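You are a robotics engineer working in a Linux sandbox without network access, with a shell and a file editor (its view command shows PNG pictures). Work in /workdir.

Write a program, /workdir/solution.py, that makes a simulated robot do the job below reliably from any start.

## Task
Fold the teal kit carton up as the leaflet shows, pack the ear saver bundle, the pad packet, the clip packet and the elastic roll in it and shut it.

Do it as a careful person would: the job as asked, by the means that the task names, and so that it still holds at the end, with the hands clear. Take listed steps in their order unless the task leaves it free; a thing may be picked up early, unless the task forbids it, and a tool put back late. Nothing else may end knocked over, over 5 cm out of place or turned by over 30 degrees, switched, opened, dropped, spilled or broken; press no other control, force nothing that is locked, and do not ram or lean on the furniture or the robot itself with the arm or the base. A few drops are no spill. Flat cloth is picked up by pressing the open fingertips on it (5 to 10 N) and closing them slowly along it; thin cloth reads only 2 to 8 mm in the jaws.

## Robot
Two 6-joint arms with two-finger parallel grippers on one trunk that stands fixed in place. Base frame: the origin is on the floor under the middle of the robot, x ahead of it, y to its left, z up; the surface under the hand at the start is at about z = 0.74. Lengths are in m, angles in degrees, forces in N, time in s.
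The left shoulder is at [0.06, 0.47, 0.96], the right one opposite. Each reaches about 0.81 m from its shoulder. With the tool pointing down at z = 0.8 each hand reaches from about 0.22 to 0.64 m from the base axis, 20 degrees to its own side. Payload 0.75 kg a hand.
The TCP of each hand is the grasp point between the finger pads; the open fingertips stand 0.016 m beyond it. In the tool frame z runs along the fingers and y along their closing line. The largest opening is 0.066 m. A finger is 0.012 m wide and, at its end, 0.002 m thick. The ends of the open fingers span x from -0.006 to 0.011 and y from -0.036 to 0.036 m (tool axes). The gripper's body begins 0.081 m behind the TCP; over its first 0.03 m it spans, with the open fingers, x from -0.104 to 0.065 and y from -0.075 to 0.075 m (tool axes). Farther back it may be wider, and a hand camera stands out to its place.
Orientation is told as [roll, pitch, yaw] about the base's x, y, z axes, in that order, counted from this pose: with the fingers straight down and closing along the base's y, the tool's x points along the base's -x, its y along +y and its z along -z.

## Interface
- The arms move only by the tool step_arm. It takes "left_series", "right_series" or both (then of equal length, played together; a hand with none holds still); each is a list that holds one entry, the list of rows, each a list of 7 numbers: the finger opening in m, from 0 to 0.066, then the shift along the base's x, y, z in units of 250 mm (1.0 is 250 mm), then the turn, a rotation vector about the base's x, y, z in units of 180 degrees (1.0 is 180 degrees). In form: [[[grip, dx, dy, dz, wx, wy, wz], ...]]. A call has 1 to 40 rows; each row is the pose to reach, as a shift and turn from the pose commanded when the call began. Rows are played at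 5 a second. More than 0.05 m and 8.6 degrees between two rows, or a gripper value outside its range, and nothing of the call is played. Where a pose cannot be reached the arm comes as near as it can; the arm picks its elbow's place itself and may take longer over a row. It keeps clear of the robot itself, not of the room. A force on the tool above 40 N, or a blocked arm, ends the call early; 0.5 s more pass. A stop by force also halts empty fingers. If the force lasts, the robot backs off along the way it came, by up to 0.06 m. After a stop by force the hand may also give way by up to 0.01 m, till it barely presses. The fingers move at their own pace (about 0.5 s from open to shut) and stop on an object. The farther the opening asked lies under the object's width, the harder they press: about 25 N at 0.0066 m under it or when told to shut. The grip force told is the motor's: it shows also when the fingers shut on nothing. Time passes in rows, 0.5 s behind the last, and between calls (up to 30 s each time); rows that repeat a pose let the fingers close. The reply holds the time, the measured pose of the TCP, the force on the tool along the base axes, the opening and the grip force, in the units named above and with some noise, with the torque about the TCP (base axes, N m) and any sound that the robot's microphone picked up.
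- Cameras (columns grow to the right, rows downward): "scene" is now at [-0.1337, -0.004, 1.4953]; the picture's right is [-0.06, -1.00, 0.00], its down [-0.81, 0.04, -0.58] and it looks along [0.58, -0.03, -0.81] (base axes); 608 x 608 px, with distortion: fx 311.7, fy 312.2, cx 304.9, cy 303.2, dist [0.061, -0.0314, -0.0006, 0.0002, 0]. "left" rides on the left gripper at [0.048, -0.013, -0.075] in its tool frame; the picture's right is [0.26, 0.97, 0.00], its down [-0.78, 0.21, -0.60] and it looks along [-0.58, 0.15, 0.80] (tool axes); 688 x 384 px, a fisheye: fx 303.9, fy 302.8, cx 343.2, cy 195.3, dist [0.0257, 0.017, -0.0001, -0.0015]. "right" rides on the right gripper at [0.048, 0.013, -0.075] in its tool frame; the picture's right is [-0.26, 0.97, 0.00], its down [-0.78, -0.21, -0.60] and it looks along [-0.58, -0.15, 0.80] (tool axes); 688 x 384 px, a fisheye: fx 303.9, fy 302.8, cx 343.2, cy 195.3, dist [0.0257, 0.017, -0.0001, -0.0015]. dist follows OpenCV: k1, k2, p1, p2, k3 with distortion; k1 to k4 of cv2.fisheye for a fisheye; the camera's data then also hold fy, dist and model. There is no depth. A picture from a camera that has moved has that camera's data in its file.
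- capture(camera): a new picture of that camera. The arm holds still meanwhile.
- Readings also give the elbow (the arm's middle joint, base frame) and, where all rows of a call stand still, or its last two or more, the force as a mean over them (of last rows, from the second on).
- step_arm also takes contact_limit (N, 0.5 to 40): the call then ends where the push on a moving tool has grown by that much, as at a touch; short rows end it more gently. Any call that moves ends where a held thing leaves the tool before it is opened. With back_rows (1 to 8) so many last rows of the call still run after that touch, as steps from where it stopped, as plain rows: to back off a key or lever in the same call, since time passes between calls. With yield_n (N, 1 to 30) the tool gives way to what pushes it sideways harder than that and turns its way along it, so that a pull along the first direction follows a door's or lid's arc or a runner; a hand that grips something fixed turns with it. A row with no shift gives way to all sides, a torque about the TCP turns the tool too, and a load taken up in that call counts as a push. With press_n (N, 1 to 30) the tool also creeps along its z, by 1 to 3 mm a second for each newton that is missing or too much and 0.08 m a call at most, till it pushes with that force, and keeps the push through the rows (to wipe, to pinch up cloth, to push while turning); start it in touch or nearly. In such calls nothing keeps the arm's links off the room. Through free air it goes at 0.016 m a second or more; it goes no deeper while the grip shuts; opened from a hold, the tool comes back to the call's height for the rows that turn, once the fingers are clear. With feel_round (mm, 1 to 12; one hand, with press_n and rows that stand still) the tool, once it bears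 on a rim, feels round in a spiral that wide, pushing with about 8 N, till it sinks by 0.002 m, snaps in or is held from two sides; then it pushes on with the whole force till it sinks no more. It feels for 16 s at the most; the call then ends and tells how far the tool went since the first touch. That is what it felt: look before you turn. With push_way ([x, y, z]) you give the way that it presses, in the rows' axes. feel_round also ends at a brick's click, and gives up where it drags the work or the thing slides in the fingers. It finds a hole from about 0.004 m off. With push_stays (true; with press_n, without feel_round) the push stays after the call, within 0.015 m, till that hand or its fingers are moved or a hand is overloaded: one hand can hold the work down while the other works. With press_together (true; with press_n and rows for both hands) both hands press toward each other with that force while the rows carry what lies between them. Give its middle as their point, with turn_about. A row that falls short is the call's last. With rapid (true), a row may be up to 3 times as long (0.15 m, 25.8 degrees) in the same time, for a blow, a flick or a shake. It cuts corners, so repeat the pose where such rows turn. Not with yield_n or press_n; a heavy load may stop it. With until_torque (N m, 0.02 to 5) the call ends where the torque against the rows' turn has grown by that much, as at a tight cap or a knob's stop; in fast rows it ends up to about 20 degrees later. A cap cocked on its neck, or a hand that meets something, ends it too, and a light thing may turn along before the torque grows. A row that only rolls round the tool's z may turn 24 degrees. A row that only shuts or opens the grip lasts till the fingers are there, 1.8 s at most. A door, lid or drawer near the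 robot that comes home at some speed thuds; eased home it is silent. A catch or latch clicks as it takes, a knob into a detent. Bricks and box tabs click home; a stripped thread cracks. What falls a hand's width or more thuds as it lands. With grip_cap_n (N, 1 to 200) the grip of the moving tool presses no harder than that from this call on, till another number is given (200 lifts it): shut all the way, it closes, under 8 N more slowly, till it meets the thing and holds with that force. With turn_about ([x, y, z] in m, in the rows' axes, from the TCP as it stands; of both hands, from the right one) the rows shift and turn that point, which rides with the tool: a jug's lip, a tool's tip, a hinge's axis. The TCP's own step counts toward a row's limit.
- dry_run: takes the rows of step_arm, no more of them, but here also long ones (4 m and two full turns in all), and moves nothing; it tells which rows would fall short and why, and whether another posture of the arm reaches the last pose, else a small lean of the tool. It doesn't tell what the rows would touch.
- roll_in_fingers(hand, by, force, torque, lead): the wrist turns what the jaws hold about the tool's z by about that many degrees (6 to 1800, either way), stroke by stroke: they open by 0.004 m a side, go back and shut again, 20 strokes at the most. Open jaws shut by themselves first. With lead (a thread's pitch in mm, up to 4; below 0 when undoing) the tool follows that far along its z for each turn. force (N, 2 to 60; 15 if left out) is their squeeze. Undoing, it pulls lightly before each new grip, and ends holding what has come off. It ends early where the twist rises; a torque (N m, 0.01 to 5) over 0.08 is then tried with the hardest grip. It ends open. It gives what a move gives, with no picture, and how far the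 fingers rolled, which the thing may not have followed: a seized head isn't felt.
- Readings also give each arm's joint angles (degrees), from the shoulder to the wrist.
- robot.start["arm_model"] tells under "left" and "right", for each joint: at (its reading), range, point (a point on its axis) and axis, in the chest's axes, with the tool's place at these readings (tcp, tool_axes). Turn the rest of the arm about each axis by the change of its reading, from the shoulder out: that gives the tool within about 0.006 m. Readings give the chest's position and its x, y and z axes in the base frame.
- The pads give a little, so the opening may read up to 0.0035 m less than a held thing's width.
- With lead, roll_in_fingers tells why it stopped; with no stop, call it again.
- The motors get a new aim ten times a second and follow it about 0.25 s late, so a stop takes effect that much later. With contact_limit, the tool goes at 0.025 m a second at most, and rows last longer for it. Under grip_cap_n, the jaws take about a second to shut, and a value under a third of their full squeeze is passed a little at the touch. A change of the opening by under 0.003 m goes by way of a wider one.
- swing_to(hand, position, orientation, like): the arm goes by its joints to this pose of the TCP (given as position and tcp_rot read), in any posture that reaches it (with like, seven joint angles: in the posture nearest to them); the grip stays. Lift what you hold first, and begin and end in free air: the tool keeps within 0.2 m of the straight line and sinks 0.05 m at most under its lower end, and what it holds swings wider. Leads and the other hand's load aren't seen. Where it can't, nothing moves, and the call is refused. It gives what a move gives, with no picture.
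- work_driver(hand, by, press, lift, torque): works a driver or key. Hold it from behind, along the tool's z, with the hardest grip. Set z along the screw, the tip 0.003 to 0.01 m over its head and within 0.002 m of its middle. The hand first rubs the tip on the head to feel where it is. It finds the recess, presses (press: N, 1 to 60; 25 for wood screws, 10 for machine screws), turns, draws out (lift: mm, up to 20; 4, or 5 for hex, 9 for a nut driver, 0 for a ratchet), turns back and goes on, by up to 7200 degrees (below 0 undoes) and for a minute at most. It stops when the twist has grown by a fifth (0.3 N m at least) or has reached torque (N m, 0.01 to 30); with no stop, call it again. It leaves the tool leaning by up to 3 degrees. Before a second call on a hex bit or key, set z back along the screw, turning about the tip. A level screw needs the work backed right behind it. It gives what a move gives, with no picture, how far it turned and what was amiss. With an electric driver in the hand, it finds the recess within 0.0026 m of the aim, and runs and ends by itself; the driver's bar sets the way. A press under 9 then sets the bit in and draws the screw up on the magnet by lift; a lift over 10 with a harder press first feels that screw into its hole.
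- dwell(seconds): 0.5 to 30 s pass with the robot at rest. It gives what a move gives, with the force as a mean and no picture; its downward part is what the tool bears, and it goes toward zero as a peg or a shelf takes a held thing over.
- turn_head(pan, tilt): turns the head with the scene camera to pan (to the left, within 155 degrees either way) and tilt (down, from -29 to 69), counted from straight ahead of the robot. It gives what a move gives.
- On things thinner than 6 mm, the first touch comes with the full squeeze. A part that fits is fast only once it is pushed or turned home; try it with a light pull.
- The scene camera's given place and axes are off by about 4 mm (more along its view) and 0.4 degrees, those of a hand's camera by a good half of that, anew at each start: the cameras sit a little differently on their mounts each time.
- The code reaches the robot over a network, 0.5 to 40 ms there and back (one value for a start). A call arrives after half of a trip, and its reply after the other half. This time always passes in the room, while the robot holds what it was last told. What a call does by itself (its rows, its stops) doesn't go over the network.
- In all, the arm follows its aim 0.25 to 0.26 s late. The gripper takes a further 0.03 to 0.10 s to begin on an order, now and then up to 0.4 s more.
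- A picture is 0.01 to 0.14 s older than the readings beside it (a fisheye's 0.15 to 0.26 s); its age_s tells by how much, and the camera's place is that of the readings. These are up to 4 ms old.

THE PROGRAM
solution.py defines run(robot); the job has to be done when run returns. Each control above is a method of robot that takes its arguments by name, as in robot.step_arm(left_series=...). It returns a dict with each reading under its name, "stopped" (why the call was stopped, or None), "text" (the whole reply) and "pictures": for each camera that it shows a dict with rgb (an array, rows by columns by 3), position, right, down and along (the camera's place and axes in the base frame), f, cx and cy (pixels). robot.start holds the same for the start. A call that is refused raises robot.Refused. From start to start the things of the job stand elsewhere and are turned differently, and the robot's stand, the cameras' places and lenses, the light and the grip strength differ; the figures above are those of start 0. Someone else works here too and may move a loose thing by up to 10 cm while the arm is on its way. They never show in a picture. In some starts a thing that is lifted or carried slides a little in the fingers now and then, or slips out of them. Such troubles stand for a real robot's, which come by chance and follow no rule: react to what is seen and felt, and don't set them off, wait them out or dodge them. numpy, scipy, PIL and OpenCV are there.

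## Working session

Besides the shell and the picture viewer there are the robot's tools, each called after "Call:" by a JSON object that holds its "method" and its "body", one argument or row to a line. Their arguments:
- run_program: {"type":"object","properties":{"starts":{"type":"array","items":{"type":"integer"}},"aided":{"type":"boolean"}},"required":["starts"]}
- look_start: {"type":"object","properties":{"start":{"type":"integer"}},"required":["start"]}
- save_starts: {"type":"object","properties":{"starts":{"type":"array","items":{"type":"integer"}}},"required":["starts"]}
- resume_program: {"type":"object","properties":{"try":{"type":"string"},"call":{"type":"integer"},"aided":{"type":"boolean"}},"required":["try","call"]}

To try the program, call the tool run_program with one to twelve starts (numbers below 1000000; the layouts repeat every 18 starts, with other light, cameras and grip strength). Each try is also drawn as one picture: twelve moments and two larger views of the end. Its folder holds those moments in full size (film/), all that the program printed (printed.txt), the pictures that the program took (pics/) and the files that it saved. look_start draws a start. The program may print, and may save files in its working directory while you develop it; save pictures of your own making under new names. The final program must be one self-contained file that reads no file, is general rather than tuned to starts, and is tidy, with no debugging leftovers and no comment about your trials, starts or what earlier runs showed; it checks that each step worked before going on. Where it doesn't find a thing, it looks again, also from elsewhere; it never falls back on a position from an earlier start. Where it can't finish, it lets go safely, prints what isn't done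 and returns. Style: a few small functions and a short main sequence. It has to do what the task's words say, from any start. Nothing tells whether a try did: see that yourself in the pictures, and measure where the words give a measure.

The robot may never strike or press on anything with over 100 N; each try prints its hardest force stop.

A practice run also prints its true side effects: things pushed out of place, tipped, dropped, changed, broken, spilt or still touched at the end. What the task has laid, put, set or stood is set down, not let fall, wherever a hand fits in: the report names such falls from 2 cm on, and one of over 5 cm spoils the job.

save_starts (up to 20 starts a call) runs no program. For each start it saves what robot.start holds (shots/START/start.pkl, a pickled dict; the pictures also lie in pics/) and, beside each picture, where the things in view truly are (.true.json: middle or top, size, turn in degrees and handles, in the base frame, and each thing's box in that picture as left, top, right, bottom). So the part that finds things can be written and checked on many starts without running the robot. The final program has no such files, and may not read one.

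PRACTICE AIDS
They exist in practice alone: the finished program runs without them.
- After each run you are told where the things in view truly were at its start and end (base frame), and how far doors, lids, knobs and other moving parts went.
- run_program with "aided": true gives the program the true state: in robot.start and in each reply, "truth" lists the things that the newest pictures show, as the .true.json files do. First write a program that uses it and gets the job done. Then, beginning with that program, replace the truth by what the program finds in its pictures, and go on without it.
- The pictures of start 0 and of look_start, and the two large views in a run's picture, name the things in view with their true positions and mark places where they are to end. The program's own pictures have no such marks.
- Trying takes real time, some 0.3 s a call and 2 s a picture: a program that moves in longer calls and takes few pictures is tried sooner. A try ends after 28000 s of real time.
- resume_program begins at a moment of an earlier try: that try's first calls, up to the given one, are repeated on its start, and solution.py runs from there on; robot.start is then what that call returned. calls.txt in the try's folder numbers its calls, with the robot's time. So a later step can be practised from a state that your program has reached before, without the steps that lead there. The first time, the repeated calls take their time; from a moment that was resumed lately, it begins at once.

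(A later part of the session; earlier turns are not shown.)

```bash
cd /workdir; cat src/d_fold.py src/x_debug.py
```

```text
# ---------------------------------------------------------------- folding

SIDE, END, WALL, WING, LID, CARD = 0.0965, 0.1016, 0.0533, 0.092, 0.193, 0.003


class Fork:
    """The open hand astride a flat panel: one fingertip pins the card inside the crease, the other works the edge."""

    def __init__(self, hand, carton, crease, out, width):
        self.hand, self.local, self.width = hand, (crease, out), width
        self.out, self.sign = carton.axes @ out, out[0] - out[1]
        self.span = (width + 0.067) / 2
        self.pin = carton.at(*crease, CARD) - self.out * (self.span - width)
        self.level = 0.0

    def aim(self, roll, gap, force, squeeze=0.0, draw=0):
        axes = tool(toward(-UP, self.out, roll), toward(self.out, UP, roll) * self.sign)
        return Aim(self.pin.copy(), axes, gap, -self.sign, -UP * force - self.out * draw, squeeze)

    def height(self, finger):
        return self.hand.here().point(finger * self.sign, self.span)[2]

    def follow(self):
        self.pin += self.out * ((self.hand.here().point(-self.sign, self.hand.width) - self.pin) @ self.out)

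    def feel(self):
        """Touches the card with one fingertip and the table with the other to learn where both bear."""
        hand, aim = self.hand, self.aim
        hand.go(aim(0, 0.066, 0).moved(UP * 0.075), aim(0, 0.066, 0).moved(UP * 0.008))
        hand.go(aim(0, 0.066, 13), step=0.002)
        self.pin[2] = self.height(-1)
        hand.go(aim(-5.5, 0.066, 13).but(tip=self.pin + UP * 0.003), swing=3)
        table = self.height(1)
        level = np.degrees((table - self.pin[2]) / self.span)
        hand.go(aim(level + 1, 0.066, 15))
        self.level = level + 0.4 - np.degrees((self.height(1) - table) / self.span)
        say('table %.4f card %.4f level %.1f' % (table, self.pin[2], self.level))  # DEBUG

    def nip(self):
        gap = min(self.span, self.hand.width - 0.006)
        self.hand.go(self.aim(self.level, gap, 15, gap), wait=4, cap=10)
        self.follow()
        rep(self.hand, 'nip')  # DEBUG
        return self.hand.width

    def rock(self, drag):
        """Rocks the nipped edge up over the pinning finger and lets it spring back.

        Dragging the card meanwhile adds the table's friction to the nip, which an unbroken crease needs.
        """
        hand, aim, gap = self.hand, self.aim, self.hand.width
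        stages = []
        for roll in (0, 0, 0, 2, 4.5, 7, 10, 13, 16, 20) if drag else (7, 14, 20):
            self.pin -= self.out * drag / 10
            stages.append(aim(self.level + roll, gap, 21 if drag else 15, 0.008, 7 if drag else 0))
        hand.go(*stages, aim(self.level + 48, gap, 16, 0.014), cap=14)
        rep(hand, 'top')  # DEBUG
        self.follow()
        gap, wide = hand.width, min(0.066, hand.width + 0.016)
        hand.go(aim(20, gap, 14, 0.003), *[aim(12, wide, 12)] * 2, aim(self.level, wide, 15), cap=10)

    def fold(self):
        """Closes the jaws on the half-raised panel while rocking it past upright; tells whether they now hold it."""
        hand, aim = self.hand, self.aim
        first, *gaps = np.linspace(0.74 * self.width, 0.006, 6)
        hand.go(*[aim(self.level, first, 14, 0.003)] * 3, aim(25, first, 15, 0.006),
                *[aim(min(46, 32 + 7 * i), gap, 14, 0.004) for i, gap in enumerate(gaps)],
                aim(46, CARD, 12, CARD), wait=3, cap=27)
        rep(hand, 'face')  # DEBUG
        self.follow()
        hand.go(aim(0, CARD, 4, CARD))
        return 0.001 < hand.width < 0.005

    def carry(self, place):
        crease, out = self.local
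        self.out = place.axes @ out
        self.pin = place.at(*crease, self.pin[2] - TABLE) - self.out * CARD / 2
        self.hand.go(self.aim(0, CARD, 2, CARD), step=0.012, swing=3)
        rep(self.hand, 'carried')  # DEBUG

    def let_go(self):
        self.hand.go(*[self.aim(0, gap, 4) for gap in (0.012, 0.022, 0.032)], self.aim(0, 0.036, 0).moved(UP * 0.008))

    def crease(self, last_gap):
        """Steps back from the folded panel and presses it nearly flat, so that it springs back to upright."""
        hand, aim = self.hand, self.aim
        self.pin -= self.out * (self.width - 0.007)
        hand.go(aim(0, 0.066, 0).moved(UP * 0.008))
        hand.go(aim(0, 0.066, 15), step=0.003)
        rep(hand, 'pinned')  # DEBUG
        stages = [aim(roll, gap / 1000, 15) for roll, gap in [(0, 60), (3, 54), (10, 50), (22, 47), (34, 43)]]
        stages += [aim(44, gap, 15) for gap in np.linspace(0.039, last_gap, 6)]
        hand.go(*stages, wait=22, cap=14)
        rep(hand, 'over')  # DEBUG
        hand.go(*stages[::-1], stages[0].moved(UP * 0.003), stages[0].moved(UP * 0.07))
        rep(hand, 'rest')  # DEBUG


def stand_up(fork, place):
    fork.feel()
    raised = 0
    for _ in range(6):
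        gap = fork.nip()
        flat = gap > fork.width
        fork.rock(0.022 if flat else 0)
        raised += 0 if flat else 2 if gap < 0.8 * fork.width else 1
        if raised >= 2:
            break
    if not fork.fold():
        raise Failed('a panel would not come up')
    fork.carry(place)
    fork.let_go()


def fold_ear(hand, carton, side, end, skip=0):
    """Sweeps an ear round with one finger and pinches it against its side wall, so that it springs back to square."""
    inward, ahead = -carton.axes[:, 0] * side, carton.axes[:, 1] * end
    axes = leaning(-ahead, 35)
    hinge = carton.at(SIDE * side, 0.0983 * end, 0.02)
    path = [Aim(hinge + (inward * across + ahead * along) / 1000, axes, gap / 1000, np.sign(axes[:, 1] @ inward))
            for across, along, gap in [(-36, 22, 0), (-22, 38, 0), (-8, 45, 14), (6, 46, 28), (19, 42, 42), (31, 33, 54),
                                       (39, 20, 62), (43, 5, 62), (41, -10, 56), (35, -22, 44), (26, -27, 31),
                                       (16, -28, 19), (7, -28, 9)]][skip:]
    hand.go(path[0].moved(UP * 0.06), *path, path[-1].but(squeeze=0.004), wait=4, cap=27)
    rep(hand, 'ear over')  # DEBUG
    hand.go(*path[:-8:-1], path[-7].moved(UP * 0.06))
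    rep(hand, 'ear rest')  # DEBUG


def astride_front(carton, ahead, height, lean, gap, pitch=15, down=0, squeeze=0):
    """The left hand across the front wall, with its inner fingertip so many mm outside the crease and over the table."""
    out = -carton.axes[:, 1]
    axes = tool(toward(-UP, -out, lean), toward(out, -UP, lean)) @ turn(Y, -pitch)
    return Aim(carton.at(0.01, -END - ahead / 1000, height / 1000), axes, gap / 1000, -1, -UP * down, squeeze / 1000)


def front_grip(carton, down=3):
    return astride_front(carton, -8, 8, 0, 10, down=down, squeeze=10)


def on_lid(carton, wall, lid, across, along, inside):
    """A point of the lid when the back wall and the lid are folded by so many degrees."""
    back = carton.axes[:, 1]
    hinge = carton.at(across, END, CARD / 2) + toward(back, UP, wall) * WALL
    return hinge + toward(back, UP, wall + lid) * along + toward(UP, -back, wall + lid) * inside


def raise_back_wall(hand, carton):
    """Takes the lid by its near wing and swings it upright, drawn taut so that only the back wall's crease bends."""
    back = carton.axes[:, 1]

    def grip(swing, gap=0.0):
        way = toward(back, UP, swing)
        return Aim(on_lid(carton, swing, 0, WING - 0.003, 0.115, 0.017), turn(way, -10) @ leaning(-back, 35 - 0.8 * swing),
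                   gap, push=way * (0 if gap else 2))

    hand.go(grip(0, 0.04).moved(UP * 0.06), grip(0, 0.04))
    hand.shut(14)
    rep(hand, 'wing held')  # DEBUG
    hand.go(*[grip(swing) for swing in range(10, 91, 10)], wait=20)
    rep(hand, 'lid lifted')  # DEBUG
    free = grip(36, 0.03)
    hand.go(*[grip(swing) for swing in (78, 64, 50, 36)], free, free, free.moved(-free.axes[:, 2] * 0.06))
    rep(hand, 'lid rest')  # DEBUG


def behind_lid(carton, wall, lid, along=0.054, lean=None):
    """The open right hand with its upper finger on the lid and, unless a lean is given, its lower on the back wall."""
    back = carton.axes[:, 1]
    lean = lean or np.degrees(np.arccos(along * np.sin(np.radians(lid)) / 0.066 + 0.01))
    axes = tool(toward(-UP, -back, lean), toward(back, -UP, lean) * ROLL)
    return Aim(on_lid(carton, wall, lid, 0, along, -CARD / 2), axes, 0.066, -ROLL)
ROLL=-1

def before_front(carton, ahead, height, down=0):
    return Aim(carton.at(0, -END - ahead / 1000, height / 1000), leaning(carton.axes[:, 1], 47), 0.066, push=-UP * down)

import pickle, time
OFF={'left':[0.84,-0.27,0.21,-1.79,1.38,1.02],'right':[1.4,0.0,0.1,-2.74,-0.84,0.5]}
LOG=[]; SEEN={}; LAST={}
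OUT=open('out.txt','w') if __name__!='dry' else None
def say(*a): print(*a,file=OUT,flush=True)
class Spy:
    def __init__(s,robot): s.r=robot; s.start=robot.start; s.Refused=robot.Refused; LAST['r']=robot.start
    def __getattr__(s,n):
        def f(**k):
            r=getattr(s.r,n)(**k); LOG.append((n,k,r))
            if n!='capture': LAST['r']=r
            for key in r:
                if n!='capture' and not key.startswith(('left','right','chest','head','clock','text','truth','pictures','stop')): say('   SOUND',len(LOG),key,r[key])
            return r
        return f
def truth(): return {t['name'].replace('teal kit carton','').strip():t for t in LAST['r'].get('truth',[])}
def angs():
    T=truth(); s=''
    for n,t in T.items():
        if 'now' in t and abs(t['now']-SEEN.get(n,0))>1.4: SEEN[n]=t['now']; s+=''.join(w[0] for w in n.split())+'=%.0f '%t['now']
    c='C%d,%d,%d/%d/%d'%(*np.round(np.array(T['']['centre'])*1000),T['']['yaw']%360,T['']['tilt']) if '' in T else ''
    if c!=SEEN.get('C'): SEEN['C']=c; s+=c
    return s
def rep(h,tag=''):
    a=h.aim; e=(h.here().point(a.finger,a.gap)-a.tip)*1000
    say(len(LOG),tag,h.side[0],'e%.0f,%.0f,%.0f'%tuple(e+.001),'F%.0f,%.0f,%.0f'%tuple(h.reply[h.side+'_contact_force']),'g%.1f/%.0f'%(h.width*1000,h.reply[h.side+'_grip_force']),angs())
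class Pose:
    def __init__(s,x,y,yaw): s.origin=np.array([x,y,TABLE]); s.axes=turn(UP,yaw)
    def at(s,*p): return s.origin+s.axes@p
def true_carton():
    t=truth()['']; return Pose(*t['centre'][:2],t['yaw'])
def look(robot,*cams):
    for c in cams: robot.capture(camera=c)
    robot.dwell(seconds=0.5); return true_carton()
def hands(robot):
    H=[Hand(robot,s) for s in('left','right')]
    for h in H: h.offsets=np.array(OFF[h.side]); h.aim=h.here().but(gap=h.aim.gap)
    H[0].other,H[1].other=H[1],H[0]; H[0].take_stock()
    return H
def run(robot):
    try: main(Spy(robot))
    except Failed as e: say('FAILED',e)
    finally: pickle.dump((robot.start,LOG),open('log.pkl','wb'))
```

```bash
cd /workdir; cat m1.py; echo -----; cat m2.py; echo -----; cat m3.py; echo ----; sed -n '/def roll_front_wall/,/^def [a-z_]*(/p' old/d_fold_v1.py; ls old; cat vt.py
```

```text
def main(robot):
    left,right=hands(robot)
    left.swing(Aim([0.3,0.2,0.9],leaning(-Y,20))); right.swing(Aim([0.3,-0.2,0.9],leaning(Y,0)))
    c=look(robot,'scene','right')
    for side,y in ((1,0.0),(-1,0.06)):
        grip=rock_wall_up(right,c,side,y,0.041); right.go(grip,wait=4,cap=27); rep(right,'face grip')
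        right.go(wall_grip(Pose(0.365,-0.13,180),side,y).moved(-UP*0.003),step=0.012,swing=3); right.open(0.04); right.rise(0.07); rep(right,'moved')
        c=true_carton()
    right.go(Aim(c.at(0,0.08,0.1),leaning(Y,25)))
    c=look(robot,'scene'); left.press(c.at(0,-0.055,0.005),leaning(c.axes[:,1],27)); rep(left,'hold')
    for side in (-1,1): crease_side(right,c,side)
    for side in (1,-1): fold_ear(right,c,side,1)
    left.rise(); c=look(robot,'left'); left.go(left.aim.moved(Y*0.08)); right.press(c.at(0,0.04,0.005),leaning(-c.axes[:,1],28))
    for side in (-1,1): fold_ear(left,c,side,-1)
    right.rise(); left.go(Aim([0.33,0.15,0.86],leaning(-Y,35))); c=look(robot,'scene','right')
    roll_front_wall(left,right,c); look(robot,'scene','right','left'); rep(left)
-----
def main(robot):
    left,right=hands(robot); c=look(robot,'left'); right.go(behind_lid(c,90,68)); rep(right)
    left.go(before_front(c,24,50),before_front(c,24,106)); left.go(before_front(c,-16,106),step=0.006); rep(left,'tuck')
    left.go(before_front(c,-15,66),step=0.008); rep(left,'dragged')
    right.go(behind_lid(c,90,81).but(push=-UP*4),step=0.004); rep(right,'81')
    look(robot,'left'); rep(right)
    left.go(before_front(c,20,70)); look(robot,'left'); rep(left)
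    left.go(before_front(c,20,115),before_front(c,-28,115),before_front(c,-28,75)); rep(left)
    left.go(before_front(c,-28,59,2),step=0.005,wait=25); rep(left,'shut')
    right.go(right.aim.moved(-right.aim.axes[:,2]*0.12)); left.go(before_front(c,-28,90),before_front(c,60,130)); look(robot,'scene','left'); rep(right); robot.dwell(seconds=30); rep(right)
-----
def by_front(x,y,yaw):
    p=np.array([x,y,0])+turn(UP,yaw)[:,1]*END; return Pose(p[0],p[1],yaw)
def main(robot):
    left,right=hands(robot)
    left.aim=left.aim.but(squeeze=0.02); right.rise(0.07)
    for side,x in((-1,0.345),(1,0.415)):
        left.go(front_grip(by_front(x,0.07,180)),step=0.015); rep(left,'turned')
        c=look(robot,'right')
        f=Fork(right,c.at(0.092*side,0.25,CARD),side*c.axes[:,0],0.0448,side); stand_up(f); f.crease()
    left.go(front_grip(by_front(0.39,0.07,180)),step=0.015); c=look(robot,'scene')
    f=Fork(right,c.at(0,0.3478,CARD),c.axes[:,1],0.0435,-1); stand_up(f); f.crease()
----
def roll_front_wall(left, right, carton):
    out, crease = -carton.axes[:, 1], carton.at(0.01, -END, 0)

    def at(ahead, height, lean, gap, pitch=0):
        axes = tool(toward(-UP, -out, lean), toward(out, -UP, lean)) @ turn(Y, -pitch)
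        return Aim(crease + (out * ahead + UP * height) / 1000, axes, gap / 1000, -1)

    grip = wall_grip(carton, 1, -0.04, 0.04).moved(UP * 0.005)
    right.go(grip.moved(UP * 0.06), grip)
    right.shut()
    right.go(right.aim.moved(UP * 0.028), step=0.007)
    left.go(at(130, 80, 45, 0), at(130, 9, 45, 0), at(100, 9, 45, 0))
    rep(left, 'under')  # DEBUG
    right.go(grip.but(gap=0.0).moved(UP * 0.003), step=0.007)
    right.open(0.04)
    right.rise(0.06)
    right.press(carton.at(0, 0.04, CARD), tool(toward(-UP, out, 28), UP), 25)
    rep(right, 'hold')  # DEBUG
    for ks in ([(96, 30, 45, 0), (85, 48, 45, 0)], [(60, 55, 45, 0)], [(32, 70, 45, 20), (8, 78, 45, 40)], [(-10, 75, 45, 40), (-28, 66, 42, 40, 5)], [(-36, 54, 25, 42, 10)], [(-35, 40, 8, 38, 15)], [(-25, 31, 0, 27, 15)], [(-15, 29, 0, 17, 15)], [(-8, 29, 0, 10, 15)]):
        left.go(*[at(*k) for k in ks], step=0.008, swing=4)
        rep(left, str(ks[-1][:2]))
        if ks[-1][0] in (-28, -25): left.robot.capture(camera='right')
    left.shut()
    rep(left, 'pinch'); left.robot.capture(camera='right')
    left.open(0.04)
    left.rise()
    rep(left, 'free')

d_fold_v1.py
d_fold_v2.py
e1.py
e10.py
e11.py
e12.py
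e13.py
e14.py
e15.py
e16.py
e17.py
e18.py
e19.py
e2.py
e20.py
e3.py
e4.py
e5.py
e6.py
e7.py
e8.py
e9.py
m_close.py
import pickle,sys,time,glob
for f in ('a_arm','b_carton','c_see'): exec(open(f'src/{f}.py').read())
np.set_printoptions(precision=2,suppress=True,linewidth=170)
NM={('side',1):'right side',('side',-1):'left side',('wing',1):'right lid wing',('wing',-1):'left lid wing','front':'front wall','top':'wall top','inner':'inner wall','back':'back wall','lid':'lid','flap':'lid flap',**{('ear',s,e):f'{a} {b} ear' for s,a in((1,'right'),(-1,'left')) for e,b in((1,'back'),(-1,'front'))}}
SH={k:''.join(w[0] for w in v.split()) for k,v in NM.items()}
class FR: pass
def cameras(reply):
    r=FR(); r.start=reply; return {'scene':Camera('scene'),**{s:Camera(s,Hand(r,s)) for s in SHOULDER}}
def views_of(o,C):
    for s in SHOULDER: C[s].hand.reply=o['reply']
    return [View(C[c],p) for c,p in o['pics'].items()]
def true_of(o):
    T=o['T']; return Carton(*T['']['centre'][:2],T['']['yaw']%360,{k:T[v]['now'] for k,v in NM.items() if v in T})
def overlay(v,c,s=1):
    im=cv2.resize(((v.rgb[:,:,::-1]/255)**.8*255).astype('uint8'),None,fx=s,fy=s,interpolation=cv2.INTER_CUBIC)
    for P,col in((v.edges[0],(0,255,255)),(v.project(c.edges_seen_from(v.pose[:3,3])[1]),(0,0,255))):
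        for u,w in (P+.5)*s:
            if 0<=u<im.shape[1] and 0<=w<im.shape[0]: im[int(w),int(u)]=col
    return im
```

```bash
cd /workdir; cat dry.py; cat lg.py; cat sc.py; cat mkset.py; ls runs | tail -30
```

```text
"""python3 dry.py x y yaw [-v]: plays solution.py's main on ideal arms and reports limits and clearances per step"""
import sys,numpy as np
from scipy.spatial import cKDTree
G={'__name__':'dry'}; exec(compile(open('solution.py').read(),'solution.py','exec'),G); globals().update({k:v for k,v in G.items() if k!='__name__'})
def box(x,y,z,s=0.012): return np.array(np.meshgrid(*[np.linspace(a,b,int(abs(b-a)/s)+2) for a,b in(x,y,z)])).reshape(3,-1).T
BODY=np.vstack([box((-.025,.025),(-.075,.075),(-.081,-.111)),box((-.104,0),(-.03,.03),(-.081,-.14)),box((0,.065),(-.03,.03),(-.07,-.11)),box((-.06,.025),(-.035,.035),(-.11,-.22))])-[0,0,0.016]
def fingers(g):
    return np.array([[sx*(0.006+0.35*min(u,0.06)),sy*(g/2+t*(0.002+0.3*u)),-u] for u in np.arange(0,0.1,0.006) for sx in(-1,0,1) for sy in(-1,1) for t in(0,1)])
def cloud(a): p=a.point(0,0); return p+fingers(a.gap)@a.axes.T,p+BODY@a.axes.T
x,y,yaw=map(float,sys.argv[1:4]); HS={}; ACC=[]; T=[0]
class FR:
    start={'left_position':[.3,.3,.97],'right_position':[.3,-.3,.97],**{h+k:v for h in SHOULDER for k,v in(('_tcp_rot',[0,0,0]),('_width',.003))}}
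    def __getattr__(s,n): return lambda **k:s.start
class TT(dict):
    def __missing__(s,k): return {'now':45}
CUR=[x,y,yaw]; G['truth']=lambda:TT({'':dict(centre=[CUR[0],CUR[1],.741],yaw=CUR[2],tilt=0)})
p0=Pose.__init__
def pinit(s,*a): CUR[:]=a; p0(s,*a)
Pose.__init__=pinit
def play(s,aims,**k):
    HS[s.side]=s; T[0]+=len(aims)*.2+.5
    for a in aims:
        s.aim=a; c={h:cloud(HS[h].aim) for h in HS}; hh=cKDTree(np.vstack(c['left'])).query(np.vstack(c['right']))[0].min() if len(c)>1 else 1
        q=a.joints(s.side); A=np.vstack(c[s.side]); lo=A[(A[:,2]<0.84)&(A[:,2]>0.775)]
        ACC.append((s.side,[q[1],-q[2],abs(q[3]),q[4],-q[4],abs(q[5]),-(c[s.side][1][:,2].min()-.74)*1e3,-(lo[:,0].min() if len(lo) else .999)*1e3,(A[:,0]-0.5*(A[:,2]-.74)).max()*1e3,-hh*1e3]))
    return len(aims)
def rep(h=None,tag=''):
    for h in SHOULDER:
        a=[v for k,v in ACC if k==h]
        if a:
            m=np.max(a,0); bad=m>[66,-30,170,122,-15,172,-8,-185,545,-12]
            if bad.any() or '-v' in sys.argv: print('%3.0fs %-12s %s '%(T[0],tag,h[0])+' '.join('%s%s=%.0f'%('!'*int(b),n,abs(v) if i!=6 else -v) for i,(n,v,b) in enumerate(zip('sh el fr wp wpmin roll z xmin xmax hh'.split(),m,bad))))
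    ACC.clear()
Hand.play=play; Hand.swing=lambda s,a:play(s,[a]); here0=Hand.here; Hand.here=lambda s:s.aim.but(tip=s.aim.point(0,0),finger=0) if hasattr(s,'aim') else here0(s); Hand.width=property(lambda s:max(0.003,s.aim.gap-0.006) if hasattr(s,'aim') else 0)
G['rep']=rep; G['say']=lambda*a:0; G['main'](FR()); rep(0,'end'); print('time',round(T[0]))
import pickle,sys,glob
d=sorted(glob.glob('runs/*'))[-1] if len(sys.argv)<2 or sys.argv[1]=='-' else glob.glob('runs/'+sys.argv[1]+'*')[0]
a,b=(int(sys.argv[2]),int(sys.argv[3])) if len(sys.argv)>3 else (1,999)
s,L=pickle.load(open(d+'/log.pkl','rb'))
for i,(n,k,r) in enumerate(L,1):
    if n!='capture' and a<=i<=b:
        print(i,n,r['clock'],{a:r[a] for a in r if not a.startswith(('left','right','chest','head','clock','text','truth','pictures','stop'))},' '.join('%s=%.1f'%(''.join(w[0] for w in t['name'].split()[3:]),t['now']) for t in sorted(r.get('truth',[]),key=lambda t:t['name']) if 'now' in t))
import sys,glob,cv2,numpy as np
"""python3 sc.py run|- cam cols x0 y0 x1 y1 scale [first last]: montage of a run's pictures"""
d=sorted(glob.glob('runs/*'))[-1] if sys.argv[1]=='-' else glob.glob('runs/'+sys.argv[1]+'*')[0]
cam=sys.argv[2]; cols,x0,y0,x1,y1=map(int,sys.argv[3:8]); s=float(sys.argv[8])
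F=sorted(glob.glob(d+'/film/*.png' if cam=='film' else d+'/pics/*_%s.png'%cam))
if len(sys.argv)>9: F=F[int(sys.argv[9]):int(sys.argv[10]) or None]
I=[]
for f in F:
    im=cv2.imread(f)
    if cam in('left','right'): im=im[::-1,::-1]
    im=cv2.resize((((im[y0:y1,x0:x1]/255.)**.7)*255).astype('uint8'),None,fx=s,fy=s,interpolation=cv2.INTER_CUBIC if s>1 else cv2.INTER_AREA); cv2.putText(im,f.split('/')[-1][:-4],(5,15),0,0.5,(0,0,255),1); I.append(im)
while len(I)%cols: I.append(I[0]*0)
cv2.imwrite('pics/a.png',np.vstack([np.hstack(I[i:i+cols]) for i in range(0,len(I),cols)]))
"""collects looks (pictures + readings + truth) of the practice runs into looks.pkl"""
import pickle,glob,os,sys,numpy as np
OUT=[]
def tr(r): return {t['name'].replace('teal kit carton','').strip():t for t in r.get('truth',[])}
for d in sorted(glob.glob('runs/*')):
    if not os.path.exists(d+'/log.pkl') or not int(sys.argv[1])<=int(d[5:8])<=int(sys.argv[2]): continue
    s,L=pickle.load(open(d+'/log.pkl','rb'))[:2]
    last=s; cur=None
    for i,e in enumerate(L):
        n,k,r=e[:3]
        if n in('capture','pic'):
            if cur is None: cur=dict(run=d[5:],call=i+1,reply={a:b for a,b in last.items() if a not in('pictures','truth')},pics={},T=tr(last)); OUT.append(cur)
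            cur['pics'].update(r['pictures'])
        elif n!='dwell': cur=None
        if n not in('capture','pic'): last=r
        if cur is not None: cur['T'].update(tr(r))
OUT=[o for o in OUT if '' in o['T']]
pickle.dump(OUT,open(sys.argv[3],'wb'))
import collections
print(len(OUT),dict(collections.Counter(o['run'][:3] for o in OUT)))
024_start7
025_start7
026_start7
027_start7
028_start7
029_start7
030_start7
031_start7
032_start7
033_start7
034_start7
035_start7
036_start7
037_start7
038_start7
039_start7
040_start7
041_start7
042_start7
043_start7
044_start7
045_start7
046_start7
047_start7
048_start7
049_start7
050_start7
051_start7
052_start7
053_start7
```

View /workdir/start0/pics/000_scene.png

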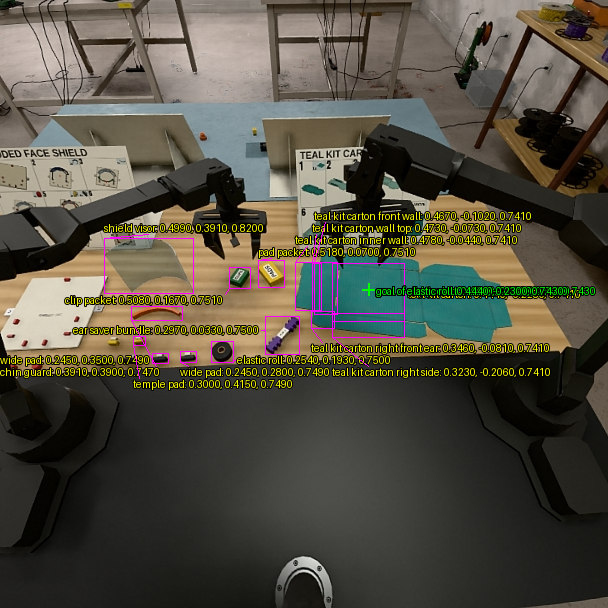

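```bash
cd /workdir; ls -la pics; cat old/e14.py; echo ----; cat old/e15.py; echo ----; cat old/e16.py; echo ---; cat old/e17.py; echo ---; cat old/e18.py; echo ---; cat old/e19.py; echo ---; cat old/m_close.py; cat lay.py
```

```text
total 9476
drwxr-xr-x 2 agent agent    4096 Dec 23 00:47 .
drwxr-xr-x 8 agent agent    4096 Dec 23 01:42 ..
-rw-r--r-- 1 agent agent 1434396 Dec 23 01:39 a.png
-rw-r--r-- 1 agent agent 2159579 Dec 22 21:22 b.png
-rw-r--r-- 1 agent agent 1943201 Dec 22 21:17 m0.png
-rw-r--r-- 1 agent agent 1870892 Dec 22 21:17 m1.png
-rw-r--r-- 1 agent agent 1819864 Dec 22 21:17 m2.png
-rw-r--r-- 1 agent agent  452153 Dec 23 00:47 t.png
OFF={'left':[0.84,-0.27,0.21,-1.79,1.38,1.02],'right':[1.4,0.0,0.1,-2.74,-0.84,0.5]}
def run(robot):
    try: main(robot)
    finally: save(robot)
def main(robot):
    b=Bot(robot,OFF); h='right'; sx=1
    b.swing('right',K([0.35,-0.15,0.88],rpy(0,0,62)))
    b.pic('right'); b.r=robot.dwell(seconds=0.5)
    o,C=carton(b.r); n=C[:,0]*sx; H=o+C@[0.0965*sx,0.03,0.0015]
    def sw(th,lean,P=0,up=0,g=0.036):
        c,s=np.cos(np.radians(th)),np.sin(np.radians(th)); m=n*s-UP*c; w=n*c+UP*s; z=n*np.sin(np.radians(lean))-UP*np.cos(np.radians(lean))
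        return K(H+w*0.0533+m*0.0015+(z if th<135 else -w)*0.012+UP*up,frame(z,n*sx),g,sx,-UP*P)
    th=truth(b.r)['right side']['now']
    b.go(h,sw(th,45,0,0.03),sw(th,45,0,0.005)); b.rep(h,'above')
    b.go(h,sw(th+3,45,8),v=0.003); b.rep(h,'press'); th+=3
    for top in (90,110,135):
        b.go(h,*[sw(t,45,8) for t in np.linspace(th,top,4)]); b.rep(h,'vault %d'%top); th=top
    b.go(h,sw(145,0,8)); b.rep(h,'upright'); th=145
    for top in (160,170,180):
        b.go(h,*[sw(t,0,10) for t in np.linspace(th,top,3)]); b.rep(h,'press %d'%top); th=top
    b.pic(h)
    b.go(h,sw(160,0,0,g=0.066),sw(135,0,0,g=0.066),sw(110,0,0,0.01,g=0.066),sw(100,0,0,0.04,g=0.066)); b.rep(h,'back')
    t=time.time(); b.r=robot.dwell(seconds=20); b.rep(h,'wait %.0f'%(time.time()-t))
----
OFF={'left':[0.84,-0.27,0.21,-1.79,1.38,1.02],'right':[1.4,0.0,0.1,-2.74,-0.84,0.5]}
def run(robot):
    try: main(robot)
    finally: save(robot)
def reachR(h,p,lean):
    a=unit((p-SH[h])*[1,1,0]); l=np.radians(lean); return frame(a*np.sin(l)-UP*np.cos(l),np.cross(UP,a))
def main(robot):
    b=Bot(robot,OFF); h='right'; sx=1
    b.swing('right',K([0.33,-0.17,0.88],rpy(0,0,62)))
    b.pic('right'); b.r=robot.dwell(seconds=0.5)
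    o,C=carton(b.r); n=C[:,0]*sx; H=o+C@[0.0965*sx,-0.04,0.0015]
    P=o+C@[0.0,-0.085,0.003]; Rl=reachR('left',P,40)
    b.swing('left',K(P+UP*0.09,Rl,0.066)); b.go('left',K(P+UP*0.01,Rl,0.066)); b.go('left',K(P+UP*0.005,Rl,0.066,F=-UP*16),v=0.003); b.rep('left','hold')
    def sw(th,out=0.0,f=0):
        c,s=np.cos(np.radians(th)),np.sin(np.radians(th)); m=n*s-UP*c
        return K(H+(n*c+UP*s)*0.04+m*(0.0035+out),frame(-UP-C[:,1]*0.7,n*sx),0.0,0,-m*f)
    b.go(h,dict(sw(52),p=sw(52)['p']+UP*0.05),sw(52)); th=52
    for top in (100,130,150,165,180):
        b.go(h,*[sw(t,0,max(0,t-70)*0.1) for t in np.linspace(th,top,int((top-th)/8)+2)]); b.rep(h,'sweep %d'%top); th=top
    b.pic('left')
    b.go(h,*[sw(t) for t in np.linspace(th,60,12)]); b.rep(h,'back')
    b.r=robot.dwell(seconds=10); b.rep(h,'wait')
----
OFF={'left':[0.84,-0.27,0.21,-1.79,1.38,1.02],'right':[1.4,0.0,0.1,-2.74,-0.84,0.5]}
def run(robot):
    try: main(robot)
    finally: save(robot)
def keyf(H,n,sx):
    def key(phi,d,dz=0,F=0,g=0.066,gc=None,I=0):
        c,s=np.cos(np.radians(phi)),np.sin(np.radians(phi))
        k=K(H-n*d+UP*dz,frame(n*s-UP*c,(n*c+UP*s)*sx),g,-sx,-UP*F-n*I)
        if gc is not None: k['g']=gc
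        return k
    return key
def main(robot):
    b=Bot(robot,OFF); h='right'
    b.swing('right',K([0.34,-0.15,0.88],rpy(0,0,65)))
    b.pic('right'); b.r=robot.dwell(seconds=0.5)
    o,C=carton(b.r); key=keyf(o+C@[0.0965,0.02,0.003],C[:,0],1)
    b.go(h,key(0,0.04,0.07),key(0,0.04,0.004)); b.go(h,key(0,0.046,0.003),key(0,0.046,0,16),v=0.003); b.rep(h,'down')
    for a in (20,42): b.go(h,key(a,0.046,0,16),w=4); b.rep(h,'lean %d'%a)
    for g in (0.045,0.03,0.02,0.012,0.006):
        b.go(h,key(42,0.048,0,16,g,g-0.006),v=0.003,hold=2,grip_cap_n=200); b.rep(h,'close %g'%g)
        if b.r['stopped']: break
    b.pic('right')
    b.go(h,*[key(42,0.048,0,8,g) for g in (0.02,0.035,0.05,0.066)],key(0,0.042,0.003),key(0,0.04,0.08)); b.rep(h,'up')
    o,C=carton(b.r); key=keyf(o+C@[-0.0965,0.06,0.003],-C[:,0],-1); d=0.006
    b.go(h,key(-3.2,d,0.08),key(-3.2,d,0.005))
    for i in range(3):
        b.go(h,key(-3.2,d,0,20),v=0.002,w=4)
        b.go(h,key(-3.2,d,0,20,0.058,0.045),grip_cap_n=9); b.rep(h,'pinch'); g=b.r['right_width']
        for a in (10,13,16,20,25,32,45):
            b.go(h,key(a,d,0,20,g,g-0.006),w=4,grip_cap_n=12); b.rep(h,'roll %d'%a)
            if b.r['right_grip_force']<3: break
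            g=b.r['right_width']
        b.go(h,key(a/3,d,0,15,g,g-0.003)) if b.r['right_grip_force']>3 else 0
        b.go(h,key(a/3 if b.r['right_grip_force']>3 else a,d,0,15)); b.rep(h,'open')
        if a==45: break
    b.go(h,key(0,d,0.003),key(0,d,0.08)); b.rep(h,'up')
---
def steps(a,b): return np.linspace(a,b,max(2,int(abs(a-b)/0.004)+1))[1:]
def main(robot):
    b=Bot(robot,OFF); h='right'
    b.swing('right',K([0.37,-0.15,0.88],rpy(0,0,61)))
    b.pic('scene'); b.pic('right'); b.r=robot.dwell(seconds=0.5)
    def flat(sx,y,d):
        o,C=carton(b.r); key=keyf(o+C@[0.0965*sx,y,0.003],C[:,0]*sx,sx)
        b.go(h,key(0,d-0.007,0.07),key(0,d-0.007,0.004)); b.go(h,key(0,d,0.003),key(0,d,0,16),key(42,d,0,16),v=0.003,w=5); b.rep(h,'lean')
        g0=0.066
        for g in (0.03,0.018,0.01,0.0):
            b.go(h,*[key(42,d,0,16,max(x,0.004),x) for x in steps(g0,g)],hold=2,grip_cap_n=200); b.rep(h,'close %g'%g); g0=g
            if b.r['stopped']: break
        b.go(h,*[key(42,d,0,8,g) for g in (0.012,0.024,0.038,0.052,0.066)],key(0,d,0.003),key(0,d-0.007,0.08)); b.rep(h,'up')
    flat(1,0.02,0.053)
    o,C=carton(b.r)
    def gr(o,C,g,dz=0): return K(o+C@[0.0965,0.06,0.007+dz],frame(-UP,C[:,0]),g)
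    b.go(h,gr(o,C,0.05,0.06),gr(o,C,0.05)); b.go(h,gr(o,C,0),hold=3); b.rep(h,'grip')
    o,C=np.array([0.36,-0.13,0.74]),Rz(np.pi)
    b.go(h,gr(o,C,0),v=0.012,w=3); b.rep(h,'moved'); b.go(h,gr(o,C,0.05),hold=2); b.go(h,gr(o,C,0.05,0.07)); b.pic('scene'); b.r=robot.dwell(seconds=0.5); b.rep(h,'let go')
    o,C=carton(b.r); key=keyf(o+C@[-0.0965,0.06,0.003],-C[:,0],-1)
    b.go(h,key(0,0.007,0.08),key(0,0.007,0.005))
    for d in (0.011,0.019,0.019):
        b.go(h,key(0,d,0.003),key(0,d,0,18),v=0.003)
        b.go(h,key(0,d,0,18,0.061,0.0),grip_cap_n=6); b.rep(h,'pinch'); g=b.r['right_width']
        for a in (15,30,45):
            b.go(h,key(a,d,0,18,g-0.004,0,2),w=4); b.rep(h,'roll %d'%a); g=b.r['right_width']
        b.go(h,key(a,d,0,18,g-0.004,0,2),grip_cap_n=14,hold=2); b.rep(h,'close'); g=b.r['right_width']
        b.go(h,key(25,d,0,10,g,g+0.004),*[key(25,d,0,6,x) for x in steps(g,0.066)[1::2]],key(0,d,0.003)); b.rep(h,'open')
        if g<0.02: break
    b.go(h,key(0,d,0.07))
    if g<0.02: flat(-1,0.06,0.043)
---
def main(robot):
    b=Bot(robot,OFF); h='right'
    b.swing('right',K([0.37,-0.2,0.88],rpy(0,0,89))); b.swing('left',K([0.3,0.15,0.88],rpy(0,0,-60)))
    o,C=look(b,'scene','right','left')
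    raise_wall(b,h,o+C@[-0.0965,0.06,0.003],-C[:,0],-1,False)
    k=b.aim[h]; R=rpy(0,0,90); p=np.array([0.372+0.0965,-0.19,0.745])
    b.go(h,K(p,R,0),v=0.012,w=3); b.go(h,K(p,R,0.04),hold=1); lift(b,h); b.rep(h,'up')
    o,C=look(b,'scene','right','left'); T=truth(b.r)
    P=o+C@[0,-0.125,0.003]; hold(b,'left',P,leanR('left',P,15,C[:,1]))
    for sx,nm in ((-1,'left side'),(1,'right side')): ear(b,'right',o,C,sx,1,T[nm]['now'])
    b.go("left",K([0.35,0.06,0.86],rpy(0,0,-60))); o,C=carton(b.r)
    P=o+C@[0,0.05,0.003]; hold(b,'right',P,leanR('right',P,28,-C[:,1]))
    for sx,nm in ((-1,'left side'),(1,'right side')): ear(b,'left',o,C,sx,-1,T[nm]['now'])
    b.go('left',K([0.35,0.1,0.86],rpy(0,0,-60))); look(b,'scene','right','left'); b.rep('left')
---
def main(robot):
    b=Bot(robot,OFF); h='right'
    b.sync(h); k=b.aim[h]; b.go(h,dict(k,p=k['p']+UP*0.09)); b.swing(h,K([0.37,-0.2,0.88],rpy(0,0,89))); b.swing('left',K([0.3,0.2,0.9],rpy(0,0,-60)))
    o,C=look(b,'scene','right','left')
    shift(b,h,o,C,(0.355,-0.15)); o,C=carton(b.r)
    P=o+C@[0,-0.125,0.005]; hold(b,'left',P,leanR('left',P,25,C[:,1]))
    ear(b,h,o,C,1,1); lift(b,'left'); o,C=carton(b.r)
    P=o+C@[0,0.04,0.005]; hold(b,'right',P,leanR('right',P,28,-C[:,1]))
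    ear(b,'left',o,C,1,-1)
    o,C=look(b,'scene','right','left'); h='left'; n=-C[:,1]
    def key(y,z,lean,g,F=0):
        c,s=np.cos(np.radians(lean)),np.sin(np.radians(lean))
        return K(o+n*y+UP*z,frame(-n*s-UP*c,n*c-UP*s),g,1,-UP*F)
    b.go(h,key(0.226,0.06,45,0.066),key(0.226,0.005,45,0.066)); b.go(h,key(0.226,0.001,45,0.066,7),v=0.002); b.rep(h,'down')
    for y in (0.214,0.209,0.204):
        b.go(h,key(y,0.001,45,0.066,7),v=0.003); b.rep(h,'wedge %g'%y)
    b.pic('left')
    for t in (5,12,20,30):
        b.go(h,key(0.1016+0.1*np.cos(np.radians(t)),0.001+0.1*np.sin(np.radians(t)),45,0.066),v=0.004); b.rep(h,'lift %g'%t)
    b.pic('left')
---
def main(robot):
    left,right=hands(robot); c=look(robot,'left'); right.go(behind_lid(c,90,68)); rep(right)
    left.go(before_front(c,24,50),before_front(c,24,106)); left.go(before_front(c,-16,106),step=0.006); rep(left,'tuck')
    left.go(before_front(c,-15,66),step=0.008); rep(left,'dragged')
    right.go(behind_lid(c,90,81).but(push=-UP*4),step=0.004); rep(right,'81')
    look(robot,'left'); rep(right)
    left.go(before_front(c,20,70)); look(robot,'left'); rep(left)
    left.go(before_front(c,20,115),before_front(c,-28,115),before_front(c,-28,75)); rep(left)
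    left.go(before_front(c,-28,59,2),step=0.005,wait=25); rep(left,'shut')
    right.go(right.aim.moved(-right.aim.axes[:,2]*0.12)); left.go(before_front(c,-28,90),before_front(c,60,130)); look(robot,'scene','left'); rep(right); robot.dwell(seconds=30); rep(right)
import json,numpy as np,cv2
from vis0 import outline
def things(i):
    T={}
    for c in ('scene','left','right'):
        for t in json.load(open(f'shots/{i}/pics/000_{c}.true.json'))['things']:
            if 'size' in t and 'centre' in t: T[(t['name'],tuple(t['centre']))]=t
    return list(T.values())
if __name__=='__main__':
  ims=[]
  for i in range(18):
    im=np.full((240,420,3),255,np.uint8); px=lambda P:np.int32(np.c_[(0.6-P[:,1])*300,(0.9-P[:,0])*300])
    for y in np.arange(-0.8,0.61,0.1): cv2.polylines(im,[px(np.array([[0.1,y],[0.9,y]]))],0,(225,225,225) if abs(y)>0.01 else (170,170,170))
    for x in np.arange(0.2,0.9,0.1): cv2.polylines(im,[px(np.array([[x,-0.8],[x,0.6]]))],0,(225,225,225))
    for t in things(i):
        a=np.radians(t['yaw']); R=np.array([[np.cos(a),-np.sin(a)],[np.sin(a),np.cos(a)]])
        P=outline() if t['name']=='teal kit carton' else np.array([[1,1],[-1,1],[-1,-1],[1,-1]])*t['size'][:2]/2
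        col={'teal kit carton':(150,150,0),'ear saver bundle':(150,0,150),'pad packet':(0,200,230),'clip packet':(0,160,0),'elastic roll':(0,0,0),'leaflet':(0,0,255)}.get(t['name'],(140,140,140))
        cv2.polylines(im,[px(P@R.T+t['centre'][:2])],1,col,1)
    cv2.putText(im,str(i),(5,15),0,0.5,(0,0,255)); ims.append(im)
  cv2.imwrite('pics/a.png',np.vstack([np.hstack(ims[i:i+3]) for i in range(0,18,3)]))
```

```bash
cd /workdir; python3 lay.py; cp pics/a.png pics/lay.png; python3 - <<'E'
import cv2,numpy as np,json
best=[]
for i in (1,4,7,10):
    im=cv2.imread(f'shots/{i}/pics/000_scene.png')
    best.append(cv2.resize(im[130:270,250:450],None,fx=3.5,fy=3.5,interpolation=cv2.INTER_CUBIC))
cv2.imwrite('pics/t.png',np.vstack([np.hstack(best[:2]),np.hstack(best[2:])]))
E
ls runs/001*/pics runs/002*/pics | head -30
```

```text
runs/002_start3/pics:
000_left.json
000_left.png
000_right.json
000_right.png
000_scene.json
000_scene.pngls: cannot access 'runs/001*/pics': No such file or directory
```

View /workdir/pics/lay.png

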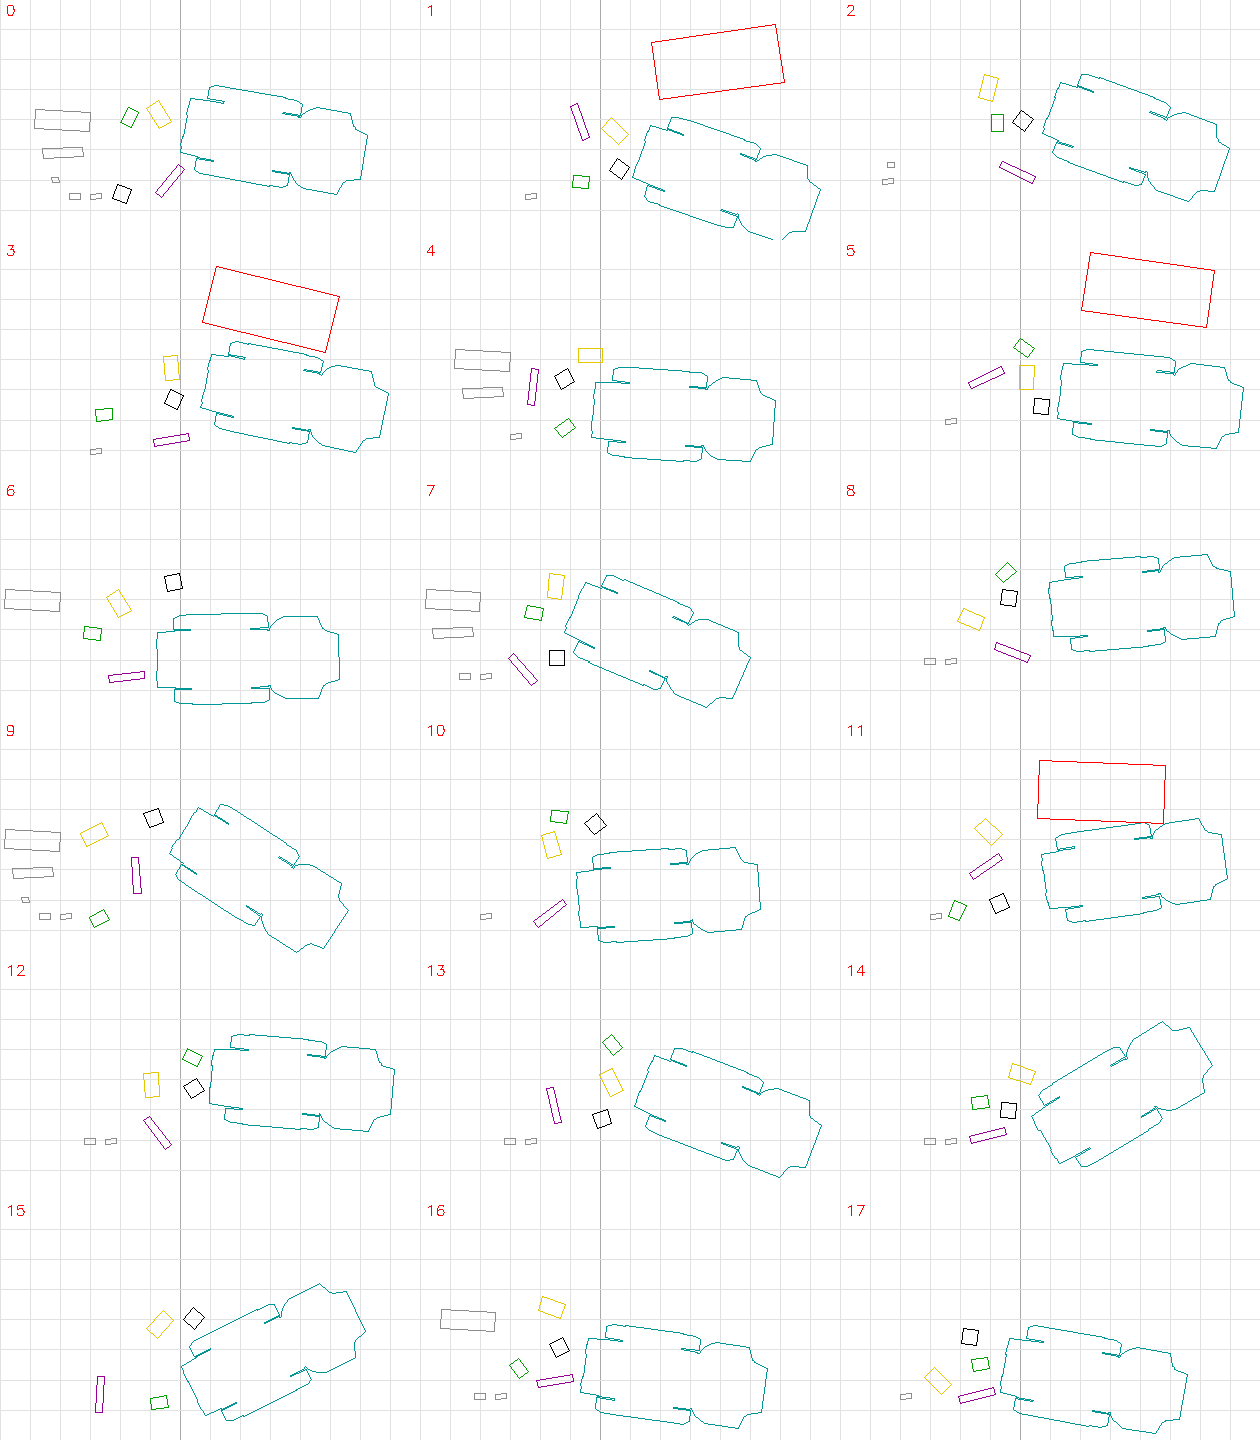

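View /workdir/pics/t.png

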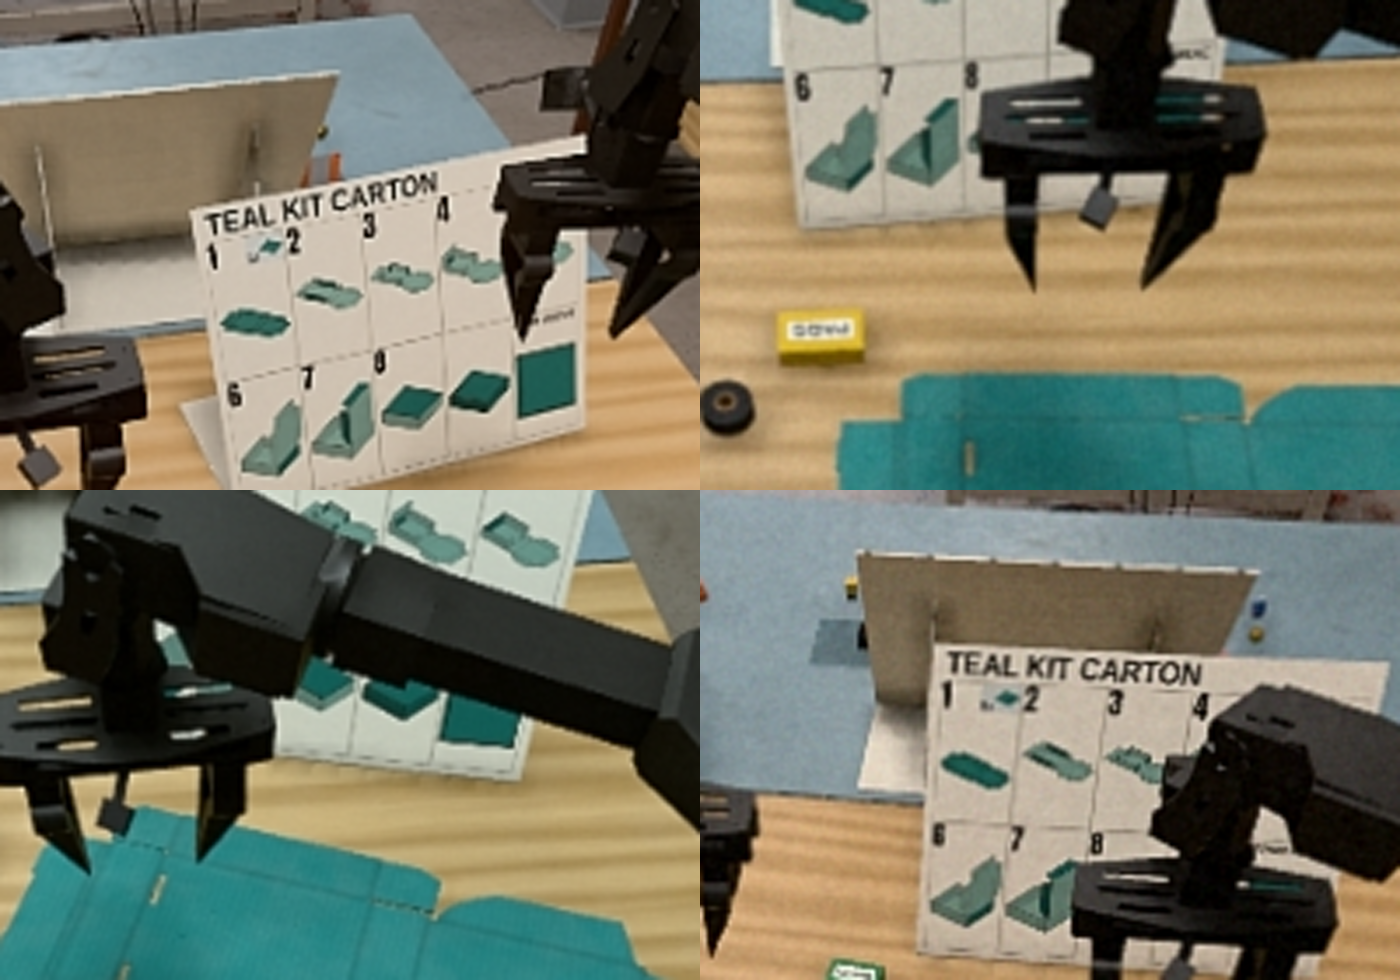

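```bash
cd /workdir; for d in runs/00[2-6]*; do echo $d $(ls $d/pics | grep png | wc -l); done; ls runs/003*/pics runs/004*/pics | grep png | head -40
```

```text
runs/002_start3 3
runs/003_start3 4
runs/004_start3 13
runs/005_start7 15
runs/006_start10 11
000_left.png
000_right.png
000_scene.png
002_right.png
000_left.png
000_right.png
000_scene.png
002_right.png
004_right.png
006_right.png
009_right.png
011_right.png
013_right.png
015_right.png
018_right.png
020_right.png
022_right.png
```

```bash
cd /workdir; python3 sc.py 004 right 3 0 0 688 384 0.7; cat runs/003_start3/printed.txt | head -20; ls runs/ | head -5
```

```text
['Refused', 'start']
[0.45, -0.27, 0.98] [0, -25, -5]
clock: 1.6
left_position: [0.3493, 0.0531, 0.979]
left_tcp_rot: [0.6, 0.5, -0.1]
left_contact_force: [-5.8, 9.5, -5.9]
left_moment: [-0.28, -0.08, -0.01]
left_width: 0.066
left_grip_force: 0.2
left_joint angles: [55.2, 32.2, 0.0, 58.4, 0.1, 90.2, 55.1]
left_elbow: [0.1801, 0.297, 1.182]
right_position: [0.4485, -0.2714, 0.9855]
right_tcp_rot: [0.4, -25.3, -5.0]
right_contact_force: [1.0, 0.5, 5.7]
right_moment: [-0.04, 0.19, -0.08]
right_width: 0.066
right_grip_force: 0.1
right_joint angles: [34.0, 3.9, 0.0, 103.4, -19.1, 53.9, 47.7]
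right_elbow: [0.1259, -0.425, 1.255]
right joints allow a turn about the tool's z of: [120.0, -220.0]
002_start3
003_start3
004_start3
005_start7
006_start10
```

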